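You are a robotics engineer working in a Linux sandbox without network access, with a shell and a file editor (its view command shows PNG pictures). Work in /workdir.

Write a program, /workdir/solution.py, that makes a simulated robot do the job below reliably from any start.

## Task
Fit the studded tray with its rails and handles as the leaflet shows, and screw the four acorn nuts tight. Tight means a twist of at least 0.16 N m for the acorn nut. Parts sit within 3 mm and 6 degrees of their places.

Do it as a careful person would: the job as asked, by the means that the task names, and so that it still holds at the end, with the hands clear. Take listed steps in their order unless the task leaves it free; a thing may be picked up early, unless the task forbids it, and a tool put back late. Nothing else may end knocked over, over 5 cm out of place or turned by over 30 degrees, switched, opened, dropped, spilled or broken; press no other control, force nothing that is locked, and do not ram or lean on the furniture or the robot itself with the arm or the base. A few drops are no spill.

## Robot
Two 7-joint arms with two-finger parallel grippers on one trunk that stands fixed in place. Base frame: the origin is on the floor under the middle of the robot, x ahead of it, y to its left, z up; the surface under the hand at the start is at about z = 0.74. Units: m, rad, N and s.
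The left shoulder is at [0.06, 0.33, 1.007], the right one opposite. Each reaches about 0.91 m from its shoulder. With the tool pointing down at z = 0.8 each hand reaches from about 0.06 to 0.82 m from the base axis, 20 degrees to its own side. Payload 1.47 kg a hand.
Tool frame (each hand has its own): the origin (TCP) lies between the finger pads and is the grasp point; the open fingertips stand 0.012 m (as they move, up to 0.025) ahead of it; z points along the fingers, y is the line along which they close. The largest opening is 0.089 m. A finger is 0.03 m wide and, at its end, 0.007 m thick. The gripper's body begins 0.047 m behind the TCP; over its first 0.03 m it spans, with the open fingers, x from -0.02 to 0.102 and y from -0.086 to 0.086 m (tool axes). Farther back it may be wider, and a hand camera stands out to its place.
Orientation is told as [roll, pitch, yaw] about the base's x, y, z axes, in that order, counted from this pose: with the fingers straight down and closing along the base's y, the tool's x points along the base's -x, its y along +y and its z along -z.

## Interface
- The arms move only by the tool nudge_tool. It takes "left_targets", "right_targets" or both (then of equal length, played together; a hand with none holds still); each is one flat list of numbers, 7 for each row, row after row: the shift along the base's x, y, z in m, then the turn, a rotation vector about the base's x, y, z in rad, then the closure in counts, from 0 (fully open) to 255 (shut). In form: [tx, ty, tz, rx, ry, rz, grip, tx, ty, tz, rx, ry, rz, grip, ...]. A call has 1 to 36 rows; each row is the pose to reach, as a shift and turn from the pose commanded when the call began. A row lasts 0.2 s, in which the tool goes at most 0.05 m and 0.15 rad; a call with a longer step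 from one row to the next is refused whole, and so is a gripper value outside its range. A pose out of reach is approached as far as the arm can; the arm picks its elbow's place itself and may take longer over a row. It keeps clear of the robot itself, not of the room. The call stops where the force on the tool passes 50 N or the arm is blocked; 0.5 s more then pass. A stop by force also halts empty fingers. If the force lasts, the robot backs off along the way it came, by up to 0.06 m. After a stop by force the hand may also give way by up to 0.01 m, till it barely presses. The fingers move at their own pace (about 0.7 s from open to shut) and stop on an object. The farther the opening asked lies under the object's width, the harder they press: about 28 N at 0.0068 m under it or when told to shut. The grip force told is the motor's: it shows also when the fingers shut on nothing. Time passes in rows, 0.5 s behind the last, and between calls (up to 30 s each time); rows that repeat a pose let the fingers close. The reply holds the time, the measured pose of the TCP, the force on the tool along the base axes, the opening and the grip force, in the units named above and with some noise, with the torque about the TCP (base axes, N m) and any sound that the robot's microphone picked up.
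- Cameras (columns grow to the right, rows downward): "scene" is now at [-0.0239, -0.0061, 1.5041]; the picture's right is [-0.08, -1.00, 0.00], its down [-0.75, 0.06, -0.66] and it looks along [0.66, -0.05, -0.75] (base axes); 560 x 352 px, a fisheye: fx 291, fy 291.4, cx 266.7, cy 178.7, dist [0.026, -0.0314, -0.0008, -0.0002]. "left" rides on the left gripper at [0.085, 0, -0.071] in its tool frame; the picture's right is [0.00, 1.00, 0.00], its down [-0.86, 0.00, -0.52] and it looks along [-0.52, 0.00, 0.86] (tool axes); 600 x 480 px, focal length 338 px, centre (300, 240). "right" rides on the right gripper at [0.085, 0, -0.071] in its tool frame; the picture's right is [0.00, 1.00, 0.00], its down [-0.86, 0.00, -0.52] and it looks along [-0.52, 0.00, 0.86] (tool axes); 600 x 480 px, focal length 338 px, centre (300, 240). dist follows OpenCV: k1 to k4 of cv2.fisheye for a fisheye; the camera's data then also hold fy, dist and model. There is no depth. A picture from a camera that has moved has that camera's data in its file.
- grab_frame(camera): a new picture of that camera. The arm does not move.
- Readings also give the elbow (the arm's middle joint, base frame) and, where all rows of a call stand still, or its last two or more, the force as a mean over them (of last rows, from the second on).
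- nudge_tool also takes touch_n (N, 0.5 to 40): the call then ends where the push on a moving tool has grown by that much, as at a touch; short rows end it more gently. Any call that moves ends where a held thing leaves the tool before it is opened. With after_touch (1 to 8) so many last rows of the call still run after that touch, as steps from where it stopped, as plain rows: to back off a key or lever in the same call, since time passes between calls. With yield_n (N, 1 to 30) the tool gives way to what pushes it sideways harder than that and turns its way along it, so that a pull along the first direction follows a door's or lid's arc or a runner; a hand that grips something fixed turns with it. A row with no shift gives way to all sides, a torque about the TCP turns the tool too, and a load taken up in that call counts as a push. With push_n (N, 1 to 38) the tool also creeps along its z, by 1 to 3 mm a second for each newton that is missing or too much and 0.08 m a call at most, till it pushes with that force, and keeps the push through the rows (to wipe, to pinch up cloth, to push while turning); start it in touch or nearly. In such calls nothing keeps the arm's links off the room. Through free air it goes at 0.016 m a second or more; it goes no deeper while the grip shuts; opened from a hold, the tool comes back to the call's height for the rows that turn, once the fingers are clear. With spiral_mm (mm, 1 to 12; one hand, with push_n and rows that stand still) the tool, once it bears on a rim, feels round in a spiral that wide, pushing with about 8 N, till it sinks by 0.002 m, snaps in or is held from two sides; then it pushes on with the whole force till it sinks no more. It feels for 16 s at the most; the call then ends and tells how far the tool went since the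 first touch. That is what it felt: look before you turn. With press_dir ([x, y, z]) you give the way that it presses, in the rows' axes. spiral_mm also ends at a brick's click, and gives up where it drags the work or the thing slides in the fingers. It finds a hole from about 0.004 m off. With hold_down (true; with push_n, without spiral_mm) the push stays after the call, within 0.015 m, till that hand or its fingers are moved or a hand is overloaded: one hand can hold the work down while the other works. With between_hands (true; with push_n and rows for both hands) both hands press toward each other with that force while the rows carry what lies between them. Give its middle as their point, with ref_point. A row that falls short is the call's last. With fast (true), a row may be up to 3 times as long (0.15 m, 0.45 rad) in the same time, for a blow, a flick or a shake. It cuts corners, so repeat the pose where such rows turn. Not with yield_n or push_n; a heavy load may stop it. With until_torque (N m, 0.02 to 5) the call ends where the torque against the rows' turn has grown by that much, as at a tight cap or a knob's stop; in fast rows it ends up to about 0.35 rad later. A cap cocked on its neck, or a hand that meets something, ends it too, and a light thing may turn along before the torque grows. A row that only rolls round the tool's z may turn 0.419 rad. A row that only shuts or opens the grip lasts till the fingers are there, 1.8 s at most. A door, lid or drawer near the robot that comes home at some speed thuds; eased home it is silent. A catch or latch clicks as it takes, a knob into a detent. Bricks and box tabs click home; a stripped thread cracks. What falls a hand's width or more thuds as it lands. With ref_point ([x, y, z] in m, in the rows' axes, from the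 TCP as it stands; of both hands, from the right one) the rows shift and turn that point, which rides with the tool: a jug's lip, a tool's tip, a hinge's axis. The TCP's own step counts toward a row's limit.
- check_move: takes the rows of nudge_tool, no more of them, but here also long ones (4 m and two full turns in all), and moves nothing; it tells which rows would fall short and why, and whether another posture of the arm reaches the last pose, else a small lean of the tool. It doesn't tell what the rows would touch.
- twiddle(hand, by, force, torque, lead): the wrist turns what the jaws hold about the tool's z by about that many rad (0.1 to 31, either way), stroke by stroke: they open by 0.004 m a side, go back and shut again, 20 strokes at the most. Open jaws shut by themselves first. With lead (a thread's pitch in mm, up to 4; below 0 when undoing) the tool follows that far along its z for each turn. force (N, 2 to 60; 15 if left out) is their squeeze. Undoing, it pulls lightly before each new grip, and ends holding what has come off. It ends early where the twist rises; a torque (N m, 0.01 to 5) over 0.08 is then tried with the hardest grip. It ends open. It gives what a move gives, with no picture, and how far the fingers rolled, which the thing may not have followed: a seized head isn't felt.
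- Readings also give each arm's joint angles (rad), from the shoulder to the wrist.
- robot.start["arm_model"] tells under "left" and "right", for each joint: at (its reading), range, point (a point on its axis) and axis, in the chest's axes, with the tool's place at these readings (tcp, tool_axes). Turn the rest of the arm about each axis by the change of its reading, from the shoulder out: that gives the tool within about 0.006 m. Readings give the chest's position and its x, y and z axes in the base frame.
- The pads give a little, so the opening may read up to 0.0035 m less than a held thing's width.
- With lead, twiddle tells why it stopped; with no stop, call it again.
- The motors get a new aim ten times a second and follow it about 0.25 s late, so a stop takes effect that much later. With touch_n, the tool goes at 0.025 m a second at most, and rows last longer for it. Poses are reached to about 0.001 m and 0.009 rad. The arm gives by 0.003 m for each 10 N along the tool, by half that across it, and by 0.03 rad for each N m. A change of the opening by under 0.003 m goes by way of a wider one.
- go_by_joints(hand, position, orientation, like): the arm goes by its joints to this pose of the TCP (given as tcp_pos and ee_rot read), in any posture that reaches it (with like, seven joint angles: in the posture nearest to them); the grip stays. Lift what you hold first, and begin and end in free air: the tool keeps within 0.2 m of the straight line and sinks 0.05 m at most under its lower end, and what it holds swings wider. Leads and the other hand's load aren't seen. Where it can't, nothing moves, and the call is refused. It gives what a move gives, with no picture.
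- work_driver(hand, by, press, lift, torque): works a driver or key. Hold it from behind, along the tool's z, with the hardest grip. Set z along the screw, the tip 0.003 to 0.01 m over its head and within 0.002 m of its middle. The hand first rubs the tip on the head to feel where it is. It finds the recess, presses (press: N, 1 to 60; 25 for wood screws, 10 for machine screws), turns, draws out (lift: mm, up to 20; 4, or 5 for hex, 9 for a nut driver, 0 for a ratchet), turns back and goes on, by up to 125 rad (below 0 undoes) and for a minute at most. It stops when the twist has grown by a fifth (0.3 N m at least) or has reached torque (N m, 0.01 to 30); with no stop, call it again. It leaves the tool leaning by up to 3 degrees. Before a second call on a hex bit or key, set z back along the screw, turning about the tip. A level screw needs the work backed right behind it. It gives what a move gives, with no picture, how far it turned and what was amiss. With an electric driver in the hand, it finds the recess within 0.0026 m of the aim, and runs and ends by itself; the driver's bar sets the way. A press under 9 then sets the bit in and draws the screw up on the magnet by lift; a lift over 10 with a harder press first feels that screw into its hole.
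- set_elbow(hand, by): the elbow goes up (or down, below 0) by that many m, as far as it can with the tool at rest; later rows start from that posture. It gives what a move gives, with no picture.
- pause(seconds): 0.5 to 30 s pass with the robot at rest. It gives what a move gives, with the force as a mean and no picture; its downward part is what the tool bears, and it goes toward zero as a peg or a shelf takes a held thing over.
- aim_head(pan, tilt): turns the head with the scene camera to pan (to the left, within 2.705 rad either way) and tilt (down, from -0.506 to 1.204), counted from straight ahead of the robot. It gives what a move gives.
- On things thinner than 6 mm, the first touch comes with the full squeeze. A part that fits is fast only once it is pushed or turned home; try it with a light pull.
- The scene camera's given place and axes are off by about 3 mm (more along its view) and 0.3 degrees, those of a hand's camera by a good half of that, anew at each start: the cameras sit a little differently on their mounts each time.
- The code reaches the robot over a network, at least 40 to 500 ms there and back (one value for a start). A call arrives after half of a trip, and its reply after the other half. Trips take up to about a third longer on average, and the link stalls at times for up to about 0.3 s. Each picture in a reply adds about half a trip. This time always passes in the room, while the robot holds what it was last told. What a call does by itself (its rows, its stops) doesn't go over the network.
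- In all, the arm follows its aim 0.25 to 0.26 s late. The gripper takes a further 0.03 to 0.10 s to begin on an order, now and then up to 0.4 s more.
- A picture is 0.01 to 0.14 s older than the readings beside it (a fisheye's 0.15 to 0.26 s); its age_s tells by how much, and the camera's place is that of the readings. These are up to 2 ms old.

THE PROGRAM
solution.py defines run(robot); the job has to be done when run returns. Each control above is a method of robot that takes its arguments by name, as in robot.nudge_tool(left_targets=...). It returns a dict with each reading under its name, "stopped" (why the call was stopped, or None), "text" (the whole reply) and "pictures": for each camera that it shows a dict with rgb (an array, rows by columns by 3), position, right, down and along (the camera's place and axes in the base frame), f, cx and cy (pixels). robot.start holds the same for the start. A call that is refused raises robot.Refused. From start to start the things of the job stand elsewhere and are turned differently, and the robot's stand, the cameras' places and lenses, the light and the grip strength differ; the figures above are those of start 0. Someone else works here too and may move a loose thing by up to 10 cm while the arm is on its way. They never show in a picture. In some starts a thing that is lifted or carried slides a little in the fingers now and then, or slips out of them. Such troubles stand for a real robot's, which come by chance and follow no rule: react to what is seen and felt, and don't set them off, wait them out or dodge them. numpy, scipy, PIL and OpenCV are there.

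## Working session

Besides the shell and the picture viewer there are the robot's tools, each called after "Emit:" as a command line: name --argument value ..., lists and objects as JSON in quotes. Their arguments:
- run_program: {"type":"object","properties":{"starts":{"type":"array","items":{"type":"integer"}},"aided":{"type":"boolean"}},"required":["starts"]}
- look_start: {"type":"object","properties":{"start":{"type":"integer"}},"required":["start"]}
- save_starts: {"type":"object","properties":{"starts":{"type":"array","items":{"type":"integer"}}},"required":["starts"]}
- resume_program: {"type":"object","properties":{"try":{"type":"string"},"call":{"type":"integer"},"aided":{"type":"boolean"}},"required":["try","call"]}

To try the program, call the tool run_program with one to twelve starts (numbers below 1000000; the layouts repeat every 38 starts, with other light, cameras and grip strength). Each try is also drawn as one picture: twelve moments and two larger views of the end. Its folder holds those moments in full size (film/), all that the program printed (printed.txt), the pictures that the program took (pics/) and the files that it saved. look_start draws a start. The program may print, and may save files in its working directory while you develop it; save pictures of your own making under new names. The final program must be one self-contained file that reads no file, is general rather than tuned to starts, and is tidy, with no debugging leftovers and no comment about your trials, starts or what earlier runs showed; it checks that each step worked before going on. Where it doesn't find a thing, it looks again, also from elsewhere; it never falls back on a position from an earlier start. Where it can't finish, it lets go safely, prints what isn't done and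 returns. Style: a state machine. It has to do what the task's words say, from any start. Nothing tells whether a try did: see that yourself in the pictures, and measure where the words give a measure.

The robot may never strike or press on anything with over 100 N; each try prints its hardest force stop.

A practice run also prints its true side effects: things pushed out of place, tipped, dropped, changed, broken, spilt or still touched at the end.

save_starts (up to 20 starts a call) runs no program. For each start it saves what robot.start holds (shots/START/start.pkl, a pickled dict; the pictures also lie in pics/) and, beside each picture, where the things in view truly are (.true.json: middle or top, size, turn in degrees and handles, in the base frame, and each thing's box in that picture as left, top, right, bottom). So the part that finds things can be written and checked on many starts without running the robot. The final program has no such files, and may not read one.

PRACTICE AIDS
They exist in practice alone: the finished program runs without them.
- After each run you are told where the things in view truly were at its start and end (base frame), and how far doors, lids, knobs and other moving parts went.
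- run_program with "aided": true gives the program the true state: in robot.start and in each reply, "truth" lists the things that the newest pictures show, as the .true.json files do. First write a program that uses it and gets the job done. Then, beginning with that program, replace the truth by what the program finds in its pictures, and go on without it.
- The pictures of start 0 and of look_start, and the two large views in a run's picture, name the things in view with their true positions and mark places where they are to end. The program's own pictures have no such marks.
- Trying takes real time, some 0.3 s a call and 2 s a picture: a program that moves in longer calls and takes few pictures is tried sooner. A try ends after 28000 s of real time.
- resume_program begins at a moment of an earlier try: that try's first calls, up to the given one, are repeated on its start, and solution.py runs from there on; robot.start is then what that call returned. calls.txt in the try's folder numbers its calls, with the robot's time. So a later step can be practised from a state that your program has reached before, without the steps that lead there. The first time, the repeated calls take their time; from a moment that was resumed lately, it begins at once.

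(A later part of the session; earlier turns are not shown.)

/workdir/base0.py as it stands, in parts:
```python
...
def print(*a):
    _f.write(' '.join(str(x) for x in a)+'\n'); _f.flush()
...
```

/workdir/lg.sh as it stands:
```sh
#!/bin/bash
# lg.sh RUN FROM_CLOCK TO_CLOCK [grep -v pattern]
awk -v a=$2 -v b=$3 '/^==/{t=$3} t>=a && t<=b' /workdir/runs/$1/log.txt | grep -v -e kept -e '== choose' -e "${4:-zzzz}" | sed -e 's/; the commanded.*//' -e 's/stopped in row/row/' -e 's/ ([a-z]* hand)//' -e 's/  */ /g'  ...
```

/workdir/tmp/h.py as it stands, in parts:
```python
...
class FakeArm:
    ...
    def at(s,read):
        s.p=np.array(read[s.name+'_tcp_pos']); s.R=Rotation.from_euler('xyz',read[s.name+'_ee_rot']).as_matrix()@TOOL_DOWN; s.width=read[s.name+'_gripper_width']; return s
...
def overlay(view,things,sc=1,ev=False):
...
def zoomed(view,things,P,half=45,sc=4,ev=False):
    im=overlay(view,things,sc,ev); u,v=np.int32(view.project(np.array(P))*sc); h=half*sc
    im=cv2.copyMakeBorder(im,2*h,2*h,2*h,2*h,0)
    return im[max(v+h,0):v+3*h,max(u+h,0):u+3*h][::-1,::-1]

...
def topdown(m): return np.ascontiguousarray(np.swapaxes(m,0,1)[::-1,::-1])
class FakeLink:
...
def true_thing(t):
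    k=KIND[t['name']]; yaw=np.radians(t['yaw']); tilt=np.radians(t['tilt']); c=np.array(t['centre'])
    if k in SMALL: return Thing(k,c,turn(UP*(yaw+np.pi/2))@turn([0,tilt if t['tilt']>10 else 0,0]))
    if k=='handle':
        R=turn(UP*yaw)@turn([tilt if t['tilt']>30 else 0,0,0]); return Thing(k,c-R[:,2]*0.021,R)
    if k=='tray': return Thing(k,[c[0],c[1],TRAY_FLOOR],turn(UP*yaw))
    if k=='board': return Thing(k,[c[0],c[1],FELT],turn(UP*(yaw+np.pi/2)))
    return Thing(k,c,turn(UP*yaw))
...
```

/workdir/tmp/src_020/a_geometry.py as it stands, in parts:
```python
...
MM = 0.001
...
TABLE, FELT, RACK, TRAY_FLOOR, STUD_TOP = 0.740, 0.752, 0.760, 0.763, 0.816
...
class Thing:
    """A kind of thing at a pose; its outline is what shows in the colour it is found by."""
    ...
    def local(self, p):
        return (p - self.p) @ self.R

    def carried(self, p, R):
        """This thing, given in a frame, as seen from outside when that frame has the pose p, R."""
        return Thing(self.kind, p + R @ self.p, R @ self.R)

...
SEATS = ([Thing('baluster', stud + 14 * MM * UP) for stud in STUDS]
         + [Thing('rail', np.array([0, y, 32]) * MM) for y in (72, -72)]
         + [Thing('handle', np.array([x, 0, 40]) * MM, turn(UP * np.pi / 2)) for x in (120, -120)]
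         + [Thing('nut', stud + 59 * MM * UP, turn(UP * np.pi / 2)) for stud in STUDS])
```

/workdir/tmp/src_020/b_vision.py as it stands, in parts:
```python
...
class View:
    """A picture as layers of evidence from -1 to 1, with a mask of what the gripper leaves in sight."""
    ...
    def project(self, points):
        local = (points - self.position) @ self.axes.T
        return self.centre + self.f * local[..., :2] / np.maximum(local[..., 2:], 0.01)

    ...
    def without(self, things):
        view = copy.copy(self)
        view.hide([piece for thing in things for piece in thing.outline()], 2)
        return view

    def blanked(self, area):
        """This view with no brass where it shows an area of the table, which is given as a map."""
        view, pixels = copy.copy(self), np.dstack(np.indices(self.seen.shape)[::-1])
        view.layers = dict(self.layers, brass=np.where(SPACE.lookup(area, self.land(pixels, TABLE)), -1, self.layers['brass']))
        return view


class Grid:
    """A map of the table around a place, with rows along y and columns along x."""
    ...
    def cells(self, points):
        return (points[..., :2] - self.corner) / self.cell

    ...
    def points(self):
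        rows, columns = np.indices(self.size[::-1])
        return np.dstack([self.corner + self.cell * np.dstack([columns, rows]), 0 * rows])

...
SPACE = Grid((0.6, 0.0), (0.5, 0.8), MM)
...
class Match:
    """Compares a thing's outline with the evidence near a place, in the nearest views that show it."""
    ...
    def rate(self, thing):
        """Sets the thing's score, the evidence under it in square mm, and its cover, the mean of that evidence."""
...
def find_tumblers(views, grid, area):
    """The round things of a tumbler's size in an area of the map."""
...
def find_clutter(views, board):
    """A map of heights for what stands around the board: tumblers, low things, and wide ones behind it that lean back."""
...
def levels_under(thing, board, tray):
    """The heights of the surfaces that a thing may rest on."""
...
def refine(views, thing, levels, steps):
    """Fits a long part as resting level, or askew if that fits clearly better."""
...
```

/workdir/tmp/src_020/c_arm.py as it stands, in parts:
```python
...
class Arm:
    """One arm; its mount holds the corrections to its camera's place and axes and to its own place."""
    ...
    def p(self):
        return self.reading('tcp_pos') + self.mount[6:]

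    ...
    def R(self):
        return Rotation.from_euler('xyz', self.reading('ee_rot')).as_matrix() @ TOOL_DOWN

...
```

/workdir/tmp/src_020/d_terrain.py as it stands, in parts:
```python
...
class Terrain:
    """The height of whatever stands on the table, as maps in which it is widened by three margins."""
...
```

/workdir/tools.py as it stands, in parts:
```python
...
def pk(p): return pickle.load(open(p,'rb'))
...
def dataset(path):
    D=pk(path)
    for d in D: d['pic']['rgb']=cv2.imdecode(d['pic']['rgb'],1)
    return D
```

```bash
cd /workdir; echo 74; ./lg.sh 021_start74 1650 2300 'stroke\|press\|hover\|== ' | cut -c1-130 | head -40; echo 58; ./lg.sh 021_start58 419 600 '== ' | cut -c1-130 | head -24; ls runs/021_start58/*survey* runs/021_start74/*survey* runs/021_start52/*survey* | tr '\n' ' ' | sed -e 's/runs.021_start//g'
```

```text
74
 tray 0 2 87 27 shift 0.78 err -0.2 -0.6 0.0 tilt 0
 tray 3 5 217 66 shift 0.65 err -0.2 -0.7 0.0 tilt 0
 confirm nut 9 0.85 err 0.2 -0.9 0.0 tilt 0 empty [-0.68]
!!!! choose no hand can get at a nut
 board 0.6321 [ 0.61 -0.016 0.752]
 tray 3 3 135 44 shift 8.27 err -0.3 -0.9 0.0 tilt 0
 found nut 134 0.88 [ 0.641 -0.3845 0.7517] err 0.0 -4.5 -0.3 tilt 135
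 found handle 13 0.40 [0.6716 0.0169 0.729 ] err 87.9 -86.6 -74.5 tilt 0
 found baluster 90 0.26 [0.6575 0.1025 0.772 ] err 2.5 3.5 -5.0 tilt 0
!!!! choose no hand can get at a nut
 board 0.6349 [ 0.609 -0.017 0.752]
 tray 3 3 132 36 shift 5.90 err -0.2 -0.8 0.0 tilt 0
 found nut 90 0.33 [0.662 0.102 0.764] err 7.0 2.0 -58.0 tilt 0
 found baluster 90 0.46 [ 0.6655 -0.0315 0.761 ] err 11.5 108.5 -16.0 tilt 0
 found nut 134 0.70 [ 0.6405 -0.3845 0.7517] err -0.5 -4.5 -0.3 tilt 135
 found nut 90 0.28 [ 0.664 -0.14 0.764] err 153.0 0.0 -58.0 tilt 0
 found nut 52 0.28 [ 0.6625 -0.0485 0.7673] err 7.5 -148.5 -54.7 tilt 0
 seen nut 134 0.84 [ 0.6409 -0.3807 0.7517] err -0.1 -0.7 -0.3 tilt 135 moved 3.8 3
 seen baluster 90 0.09 [ 0.6688 -0.0405 0.772 ] err 14.8 99.5 -5.0 tilt 0 moved 10.2 3
!!!! inspect the nut is not where it was
!!!! choose no hand can get at a nut
 board 0.6305 [ 0.612 -0.017 0.752]
 tray 3 3 127 31 shift 6.61 err -0.2 -0.7 0.0 tilt 0
 found nut 90 0.80 [ 0.641 -0.38 0.752] err 0.0 0.0 0.0 tilt 135
 found baluster 90 0.24 [ 0.664 -0.051 0.772] err 10.0 89.0 -5.0 tilt 0
 found nut 90 0.24 [ 0.659 -0.147 0.764] err 148.0 -7.0 -58.0 tilt 0
 found baluster 0 0.27 [0.667 0.1 0.766] err 12.0 1.0 -11.0 tilt 0
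 found handle 7 0.24 [0.6698 0.0445 0.741 ] err 88.1 -52.4 -62.1 tilt 0
 seen nut 134 0.89 [ 0.6409 -0.3805 0.7517] err -0.1 -0.5 -0.3 tilt 135 moved 0.5 3
!!!! choose no hand can get at a nut
 board 0.6355 [ 0.611 -0.016 0.752]
 tray 3 3 129 34 shift 6.28 err -0.2 -0.6 0.0 tilt 0
 found nut 90 0.39 [ 0.659 -0.1465 0.764 ] err 148.0 -6.5 -58.0 tilt 0
 found nut 134 0.60 [ 0.641 -0.384 0.7517] err 0.0 -4.0 -0.3 tilt 135
 found nut 90 0.30 [0.661 0.1035 0.764 ] err 6.0 3.5 -58.0 tilt 0
 found handle 14 0.26 [ 0.6671 -0.0651 0.7254] err 87.6 71.4 -78.2 tilt 0
!!!! choose no hand can get at a nut
 board 0.6367 [ 0.61 -0.016 0.752]
 tray 3 3 137 38 shift 6.46 err -0.2 -0.9 0.0 tilt 0
 found nut 0 0.82 [ 0.641 -0.383 0.755] err 0.0 -3.0 3.0 tilt 135
58
 board 0.6460 [0.667 0.028 0.752]
 tray 3 3 131 33 shift 3.03 err -0.3 0.3 0.0 tilt 0
 found baluster 90 0.54 [ 0.816 -0.057 0.761] err 103.0 37.0 -16.0 tilt 0
 found nut 52 0.70 [ 0.8235 -0.0735 0.7673] err 166.5 153.5 0.3 tilt 0
 found handle 0 0.46 [0.5604 0.3852 0.744 ] err -0.6 1.2 0.0 tilt 0
 found nut 0 0.81 [ 0.471 -0.102 0.755] err 0.0 1.0 0.0 tilt 0
 found nut 0 0.74 [ 0.519 -0.1455 0.767 ] err 0.0 1.5 0.0 tilt 0
 found handle 0 0.34 [ 0.6409 -0.1648 0.756 ] err -0.1 0.2 0.0 tilt 0
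 found nut 0 0.76 [ 0.657 -0.226 0.767] err 0.0 1.0 0.0 tilt 0
 found nut 0 0.83 [ 0.5965 -0.2935 0.755 ] err 0.5 0.5 0.0 tilt 0
 found rail 0 0.67 [0.8291 0.0293 0.764 ] err -0.9 0.3 0.0 tilt 0
 found baluster 90 0.21 [0.7865 0.026 0.761 ] err 73.5 120.0 -16.0 tilt 0
 found baluster 90 0.25 [0.791 0.014 0.761] err 78.0 108.0 -16.0 tilt 0
 found baluster 90 0.21 [ 0.799 -0.0115 0.761 ] err 86.0 82.5 -16.0 tilt 0
 found baluster 90 0.23 [ 0.804 -0.0275 0.761 ] err 91.0 66.5 -16.0 tilt 0
 seen rail 0 0.81 [0.829 0.0291 0.764 ] err -1.0 0.1 0.0 tilt 0 moved 0.2 3
 plan left 1.84 gap 0.0210 lean [ 0. -0.45] held [34. 0. 21.5] seat None [0.511 0.1865 0.759 ] 22
 hover 0.74 [ 1.488 0.4815 -0.2326] pose [ 0.408 1.059 -0.059 0.923 -0.182 0.754 -1.051] ease 0.03
 gripped 0.0130 shift [0.5721 0. 0.3062] [-0.2 0.6 2.6] 25.8
 set down [-0.67 1.2316 -0.8771] 0.0121
 seen rail 0 0.73 [0.5103 0.1889 0.756 ] err -0.7 1.9 0.0 tilt 0 moved 1.2 3
 plan left 1.94 gap 0.0210 lean [0. 0.] held [-4. 0. 23.] seat 4 [0.5648 0.0238 0.795 ] 0
 hover 0.85 [ 1. -0.0058 0. ] pose [ 0.428 0.218 -0.136 2.222 0.049 0.705 1.82 ] ease 0.77
 gripped 0.0120 shift [-0.249 0. -0.2264] [ 0.5 -0.2 0.3] 25.3
52/001_survey.pkl 52/002_survey.pkl 52/009_survey.pkl 52/012_survey.pkl 52/033_survey.pkl 52/034_survey.pkl 52/035_survey.pkl 52/036_survey.pkl 52/037_survey.pkl 52/038_survey.pkl 52/039_survey.pkl 52/040_survey.pkl 52/041_survey.pkl 52/042_survey.pkl 52/043_survey.pkl 52/044_survey.pkl 52/045_survey.pkl 52/046_survey.pkl 58/001_survey.pkl 58/020_survey.pkl 58/027_survey.pkl 58/028_survey.pkl 58/029_survey.pkl 58/030_survey.pkl 58/031_survey.pkl 58/032_survey.pkl 58/033_survey.pkl 58/034_survey.pkl 58/035_survey.pkl 58/036_survey.pkl 58/037_survey.pkl 58/038_survey.pkl 58/039_survey.pkl 74/001_survey.pkl 74/017_survey.pkl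 74/018_survey.pkl 74/061_survey.pkl 74/062_survey.pkl 74/065_survey.pkl 74/067_survey.pkl 74/068_survey.pkl 74/070_survey.pkl 74/071_survey.pkl 74/072_survey.pkl 74/073_survey.pkl 
```

```bash
cd /workdir; export OMP_NUM_THREADS=1; cat >> tmp/h.py <<'E'
def state_at(run,clock):
    S,H=pk(f'/workdir/runs/{run}/states.pkl'); s=[x for x in S if x['clock']<=clock][-1]
    H=np.float32(cv2.imdecode(H,0))/500+np.float32(TABLE); T=lambda t:Thing(*t[:3])
    arms=[Arm(FakeLink(),n) for n,_ in s['arms']]
    return s,T(s['board']),T(s['tray']),[T(t) for t in s['loose']],H,arms
def saved_views(run,name):
    D=dataset(glob.glob(f'/workdir/runs/{run}/{name}*.pkl')[0]); V=[]
    for d in D:
        a=FakeArm(d['hand']).at(d['read']); a.mount=d['mount']; a.p=a.p+a.mount[6:]; V.append(View(d['pic'],a))
    return D,V
E
cat > tmp/u5.py <<'E'
exec(open('/workdir/tmp/h.py').read())
run='021_start74'
s,b,tr,P,H,arms=state_at(run,1850)
D,V=saved_views(run,'065')
print([(p.kind,p.p,round(np.degrees(p.tilt)),p.R[:,2]) for p in P])
print([(t['centre']) for d in D for t in d['truth'] if t['name']=='tumbler'][:6])
grid = Grid(SPACE.middle, SPACE.half, 4 * MM); x, y, _ = np.moveaxis(b.local(grid.points()), -1, 0)
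print([t.p for t in find_tumblers(V,grid,(x > -0.15) & (abs(y) > 0.31))])
H=find_clutter(V,b)
ter=Terrain(H,[b,tr]+P)
c=np.int32(SPACE.cells(np.array([0.66,-0.40])))
m=topdown(np.uint8(np.clip((ter.tight[c[1]-150:c[1]+150,c[0]-150:c[0]+150]-0.735)*3500,0,255)))
ims=[cv2.resize(np.dstack([m]*3),(360,360))]
F=sorted(V,key=lambda v:np.linalg.norm(v.position-[0.64,-0.38,0.75]))
ims+=[zoomed(v,P,[0.65,-0.38,0.76],60,3) for v in F[:3]]
row1=np.hstack(ims)
G=sorted(V,key=lambda v:np.linalg.norm(v.position-tr.p)); K=[SEATS[k].carried(tr.p,tr.R) for k in s['filled']]
row2=np.hstack([zoomed(v.without(K),P,[0.66,0.0,0.76],180,1,True) if k%2 else zoomed(v,P,[0.66,0.0,0.76],180,1) for v in G[:2] for k in (0,1)])
cv2.imwrite('tmp/v.png',np.vstack([row1,row2])[...,::-1])
E
python tmp/u5.py
```

```text
[('nut', array([ 0.6408, -0.3805,  0.7517]), 134, array([ 0.1303,  0.7074, -0.6947])), ('nut', array([ 0.6605, -0.147 ,  0.764 ]), 90, array([-0.6786, -0.7345,  0.    ]))]
[[0.675, -0.382, 0.769], [0.675, -0.463, 0.769], [0.675, -0.382, 0.769], [0.675, -0.463, 0.769], [0.675, -0.544, 0.769], [0.675, -0.382, 0.769]]
[array([ 0.7545, -0.3825,  0.74  ]), array([ 0.673, -0.543,  0.74 ]), array([ 0.754, -0.463,  0.74 ]), array([ 0.675 , -0.4615,  0.74  ]), array([ 0.6735, -0.3815,  0.74  ]), array([ 0.754, -0.543,  0.74 ])]
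```

View /workdir/tmp/v.png

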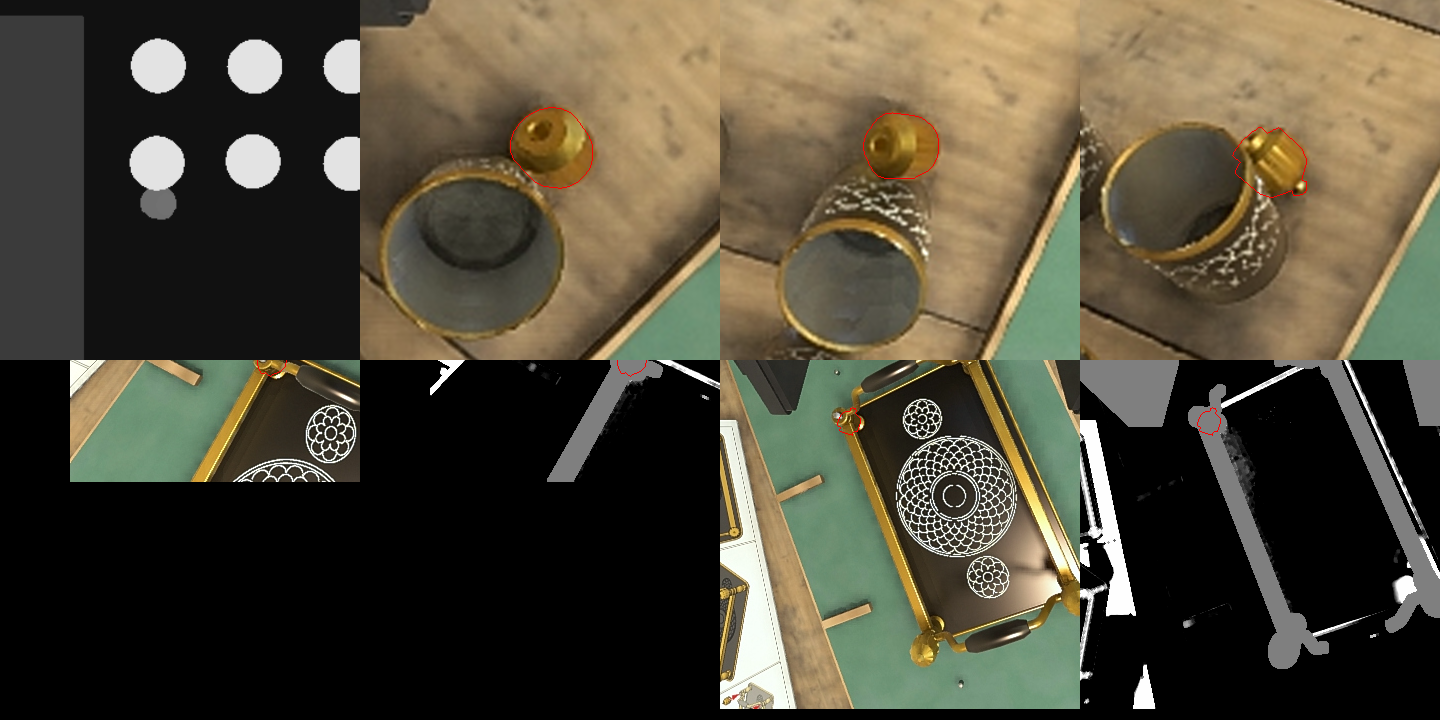

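```bash
cd /workdir; export OMP_NUM_THREADS=1; cat > tmp/u6.py <<'E'
exec(open('/workdir/tmp/h.py').read())
rows=[]
for run,name,clock in (('021_start58','027',900),('021_start52','033',1000)):
    s,b,tr,P,H,arms=state_at(run,clock)
    D,V=saved_views(run,name)
    T=[true_thing(t) for d in D for t in d['truth'] if t['name']=='side rail' and t['centre'][2]<0.78][0]
    print(T.p,[(t['tilt'],t['size']) for d in D for t in d['truth'] if t['name']=='side rail' and t['centre'][2]<0.78][0],b.p, H.max())
    K=[SEATS[k].carried(tr.p,tr.R) for k in s['filled']]
    behind = cv2.dilate(np.uint8(find_clutter(V,b) > 0.83), np.ones((15, 61)))
    W=[v.without(K).blanked(behind) for v in V]
    print('cover',Match(W,T,0.01).rate(T).cover, Match(V,T,0.01).rate(T).cover, refine(W,T,levels_under(T,b,tr),(3,1.5,0.7)).cover)
    F=sorted(W,key=lambda v:np.linalg.norm(v.position-T.p))
    rows.append(np.hstack([zoomed(v,[T] if k else [],T.p,170,1,bool(k)) for v in F[:2] for k in (0,1)]))
cv2.imwrite('tmp/v.png',np.vstack(rows)[...,::-1])
E
python tmp/u6.py
```

```text
[0.781 0.034 0.764] (90, [0.258, 0.018, 0.008]) [0.667  0.0265 0.752 ] 1.05
cover 0.3126517108368546 0.3126517108368546 0.27438783069241235Traceback (most recent call last):
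  File "/workdir/tmp/u6.py", line 13, in <module>
    rows.append(np.hstack([zoomed(v,[T] if k else [],T.p,170,1,bool(k)) for v in F[:2] for k in (0,1)]))
                ~~~~~~~~~^^^^^^^^^^^^^^^^^^^^^^^^^^^^^^^^^^^^^^^^^^^^^^^^^^^^^^^^^^^^^^^^^^^^^^^^^^^^^^
    return _nx.concatenate(arrs, 1, dtype=dtype, casting=casting)
           ~~~~~~~~~~~~~~~^^^^^^^^^^^^^^^^^^^^^^^^^^^^^^^^^^^^^^^
ValueError: all the input array dimensions except for the concatenation axis must match exactly, but along dimension 0, the array at index 0 has size 340 and the array at index 2 has size 338
```

View /workdir/tmp/v.png

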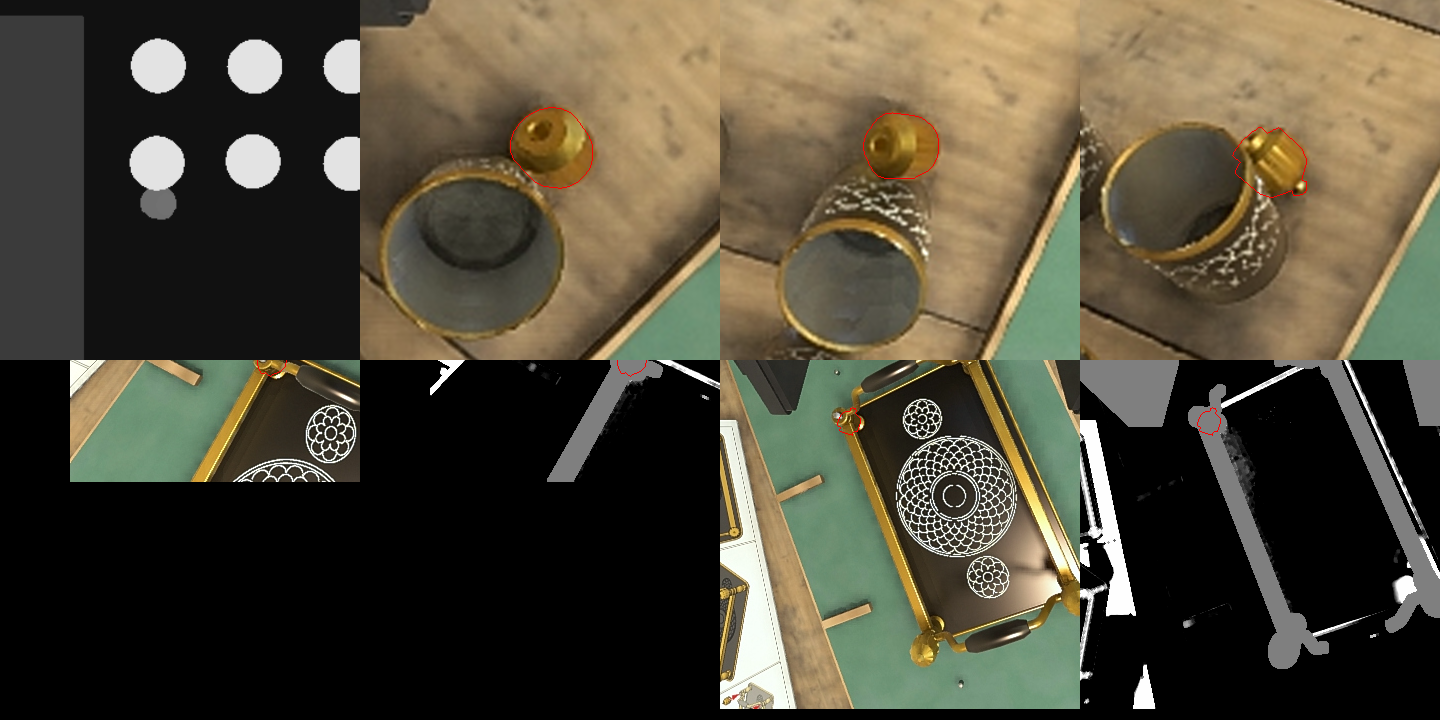

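```bash
cd /workdir; export OMP_NUM_THREADS=1; sed -i 's/rows.append(np.hstack(\[zoomed(v,\[T\] if k else \[\],T.p,170,1,bool(k))/rows.append(np.hstack([cv2.resize(zoomed(v,[T] if k else [],T.p,150,1,bool(k)),(340,340))/' tmp/u6.py; python tmp/u6.py
```

```text
[0.781 0.034 0.764] (90, [0.258, 0.018, 0.008]) [0.667  0.0265 0.752 ] 1.05
cover 0.3126517108368546 0.3126517108368546 0.27438783069241235
[ 0.865 -0.07   0.744] (180, [0.258, 0.018, 0.008]) [ 0.6645 -0.0695  0.752 ] 1.05
cover 0.7425997827996709 0.7425997827996709 0.7671706983684643
```

View /workdir/tmp/v.png

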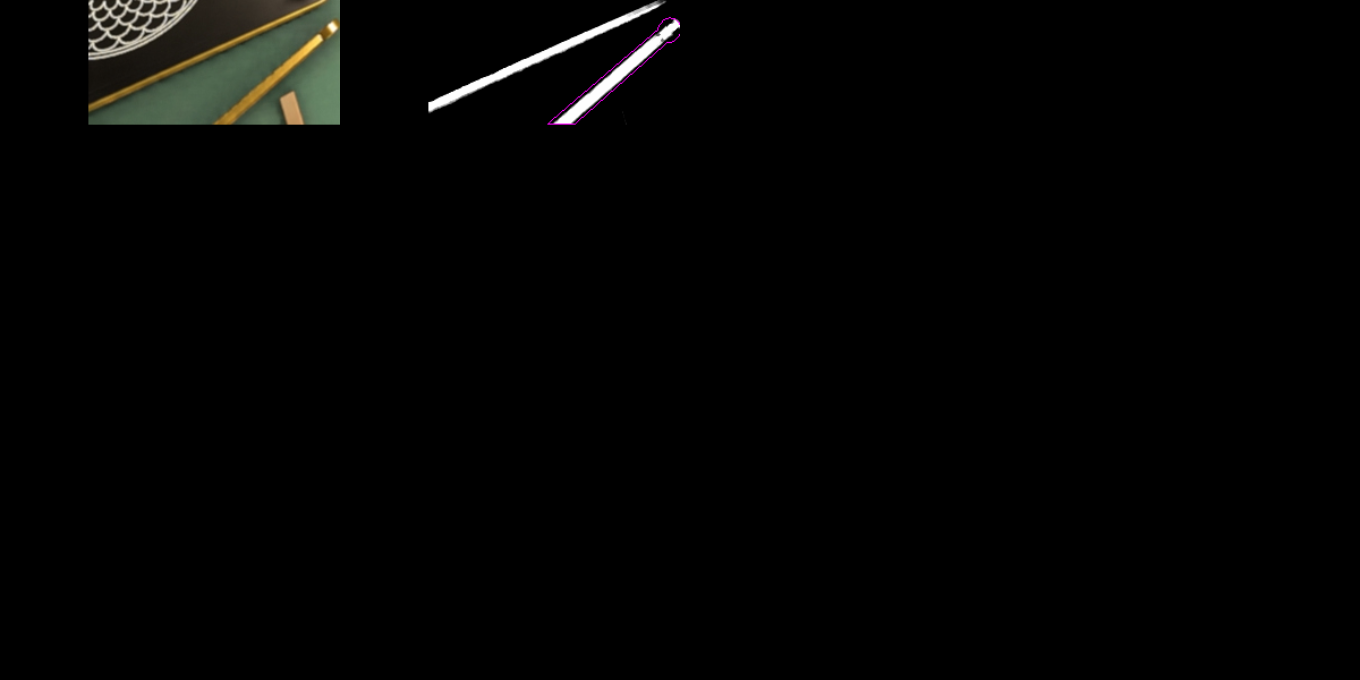

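```bash
cd /workdir; export OMP_NUM_THREADS=1; cat > tmp/u7.py <<'E'
exec(open('/workdir/tmp/h.py').read())
rows=[]
for run,names,P in (('021_start52',['033','034','035'],[0.865,-0.17,0.744]),('021_start52',['001','002'],[0.827,-0.17,0.764])):
    V=[v for n in names for v in saved_views(run,n)[1]]; P=np.array(P)
    V=[v for v in V if np.all(abs(v.project(P)-[300,260])<[260,190]) and v.seen[int(v.project(P)[1]),int(v.project(P)[0])]]
    V.sort(key=lambda v:np.linalg.norm(v.position-P))
    rows.append(np.hstack([cv2.resize(zoomed(v,[],P,45,4),(340,340)) for v in V[:4]]))
cv2.imwrite('tmp/v.png',np.vstack(rows)[...,::-1])
E
python tmp/u7.py
```

```text
(no output)
```

View /workdir/tmp/v.png

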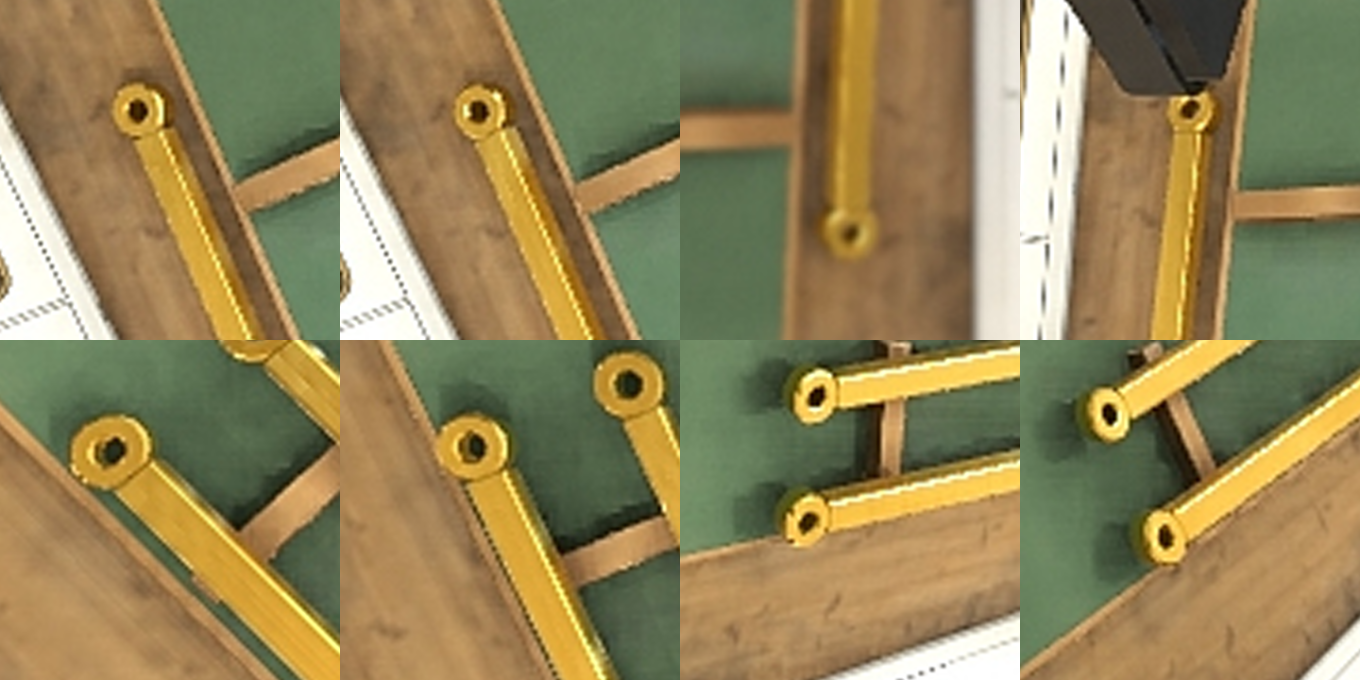

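```bash
cd /workdir; export OMP_NUM_THREADS=1; grep -n -B22 -A6 'pick the rail has moved' runs/021_start74/log.txt | grep -v -e '== ' -e press | sed -e 's/  */ /g' | cut -c1-130 | tail -16; cat > tmp/u8.py <<'E'
exec(open('/workdir/tmp/h.py').read())
run='021_start74'
names=[f.split('/')[-1][:-4] for f in sorted(glob.glob(f'runs/{run}/*_hover.pkl'))]
for n in names:
    D,V=saved_views(run,n)
    if D[0]['part'][0]=='rail': break
print(n); T=Thing(*D[0]['part'])
D2,V2=saved_views(run,'%03d'%(int(n[:3])+1))
cv2.imwrite('tmp/v.png',cv2.resize(np.hstack([overlay(V[0],[T])[::-1,::-1],overlay(V[0],[T],1,True)[::-1,::-1],overlay(V2[1],[T])[::-1,::-1]]),None,fx=.7,fy=.7,interpolation=cv2.INTER_AREA)[...,::-1])
print([(t['centre'],t['yaw']) for t in D[0]['truth'] if t['name']=='side rail'])
E
python tmp/u8.py
```

```text
142- kept 021_held call 265
143- held 0.73 0.77 fit [-0.7769 0.5 -0.6297] true (array([ 0.1573, 0.9654, -0.4701]), 0) 0.0177 [-0.7 1. -0.1] [ 0.949 0.674 -0.3
153- tray 0 2 84 23 shift 0.47 err -0.4 -0.0 0.0 tilt 0
154- confirm baluster 3 0.59 err -1.3 0.7 0.0 tilt 0 empty []
155- kept 022_confirm call 281
158- seen rail 0 0.69 [ 0.733 -0.0204 0.764 ] err 0.0 -0.4 0.0 tilt 0 moved 0.7 3
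159- kept 023_inspect call 288
160- plan right 1.08 gap 0.0210 lean [0.6 0. ] held [-4. 0. 20.] seat 5 [ 0.6567 -0.0204 0.795 ] 0
162- kept 024_hover call 290
163- hover 0.09 [-0.8253 -0.001 -0.5646] pose [ 0.143 1.012 0.201 1.042 0.49 1.004 -1.581] ease 0.33
164:!!!! pick the rail has moved
168- seen rail 0 0.00 [ 0.7332 -0.0191 0.764 ] err 0.2 0.9 0.0 tilt 0 moved 21.5 3
169- kept 025_inspect call 296
170-!!!! inspect the rail is not where it was
024_hover
[([0.733, -0.02, 0.764], -90.0), ([0.777, -0.02, 0.764], -90.0)]
```

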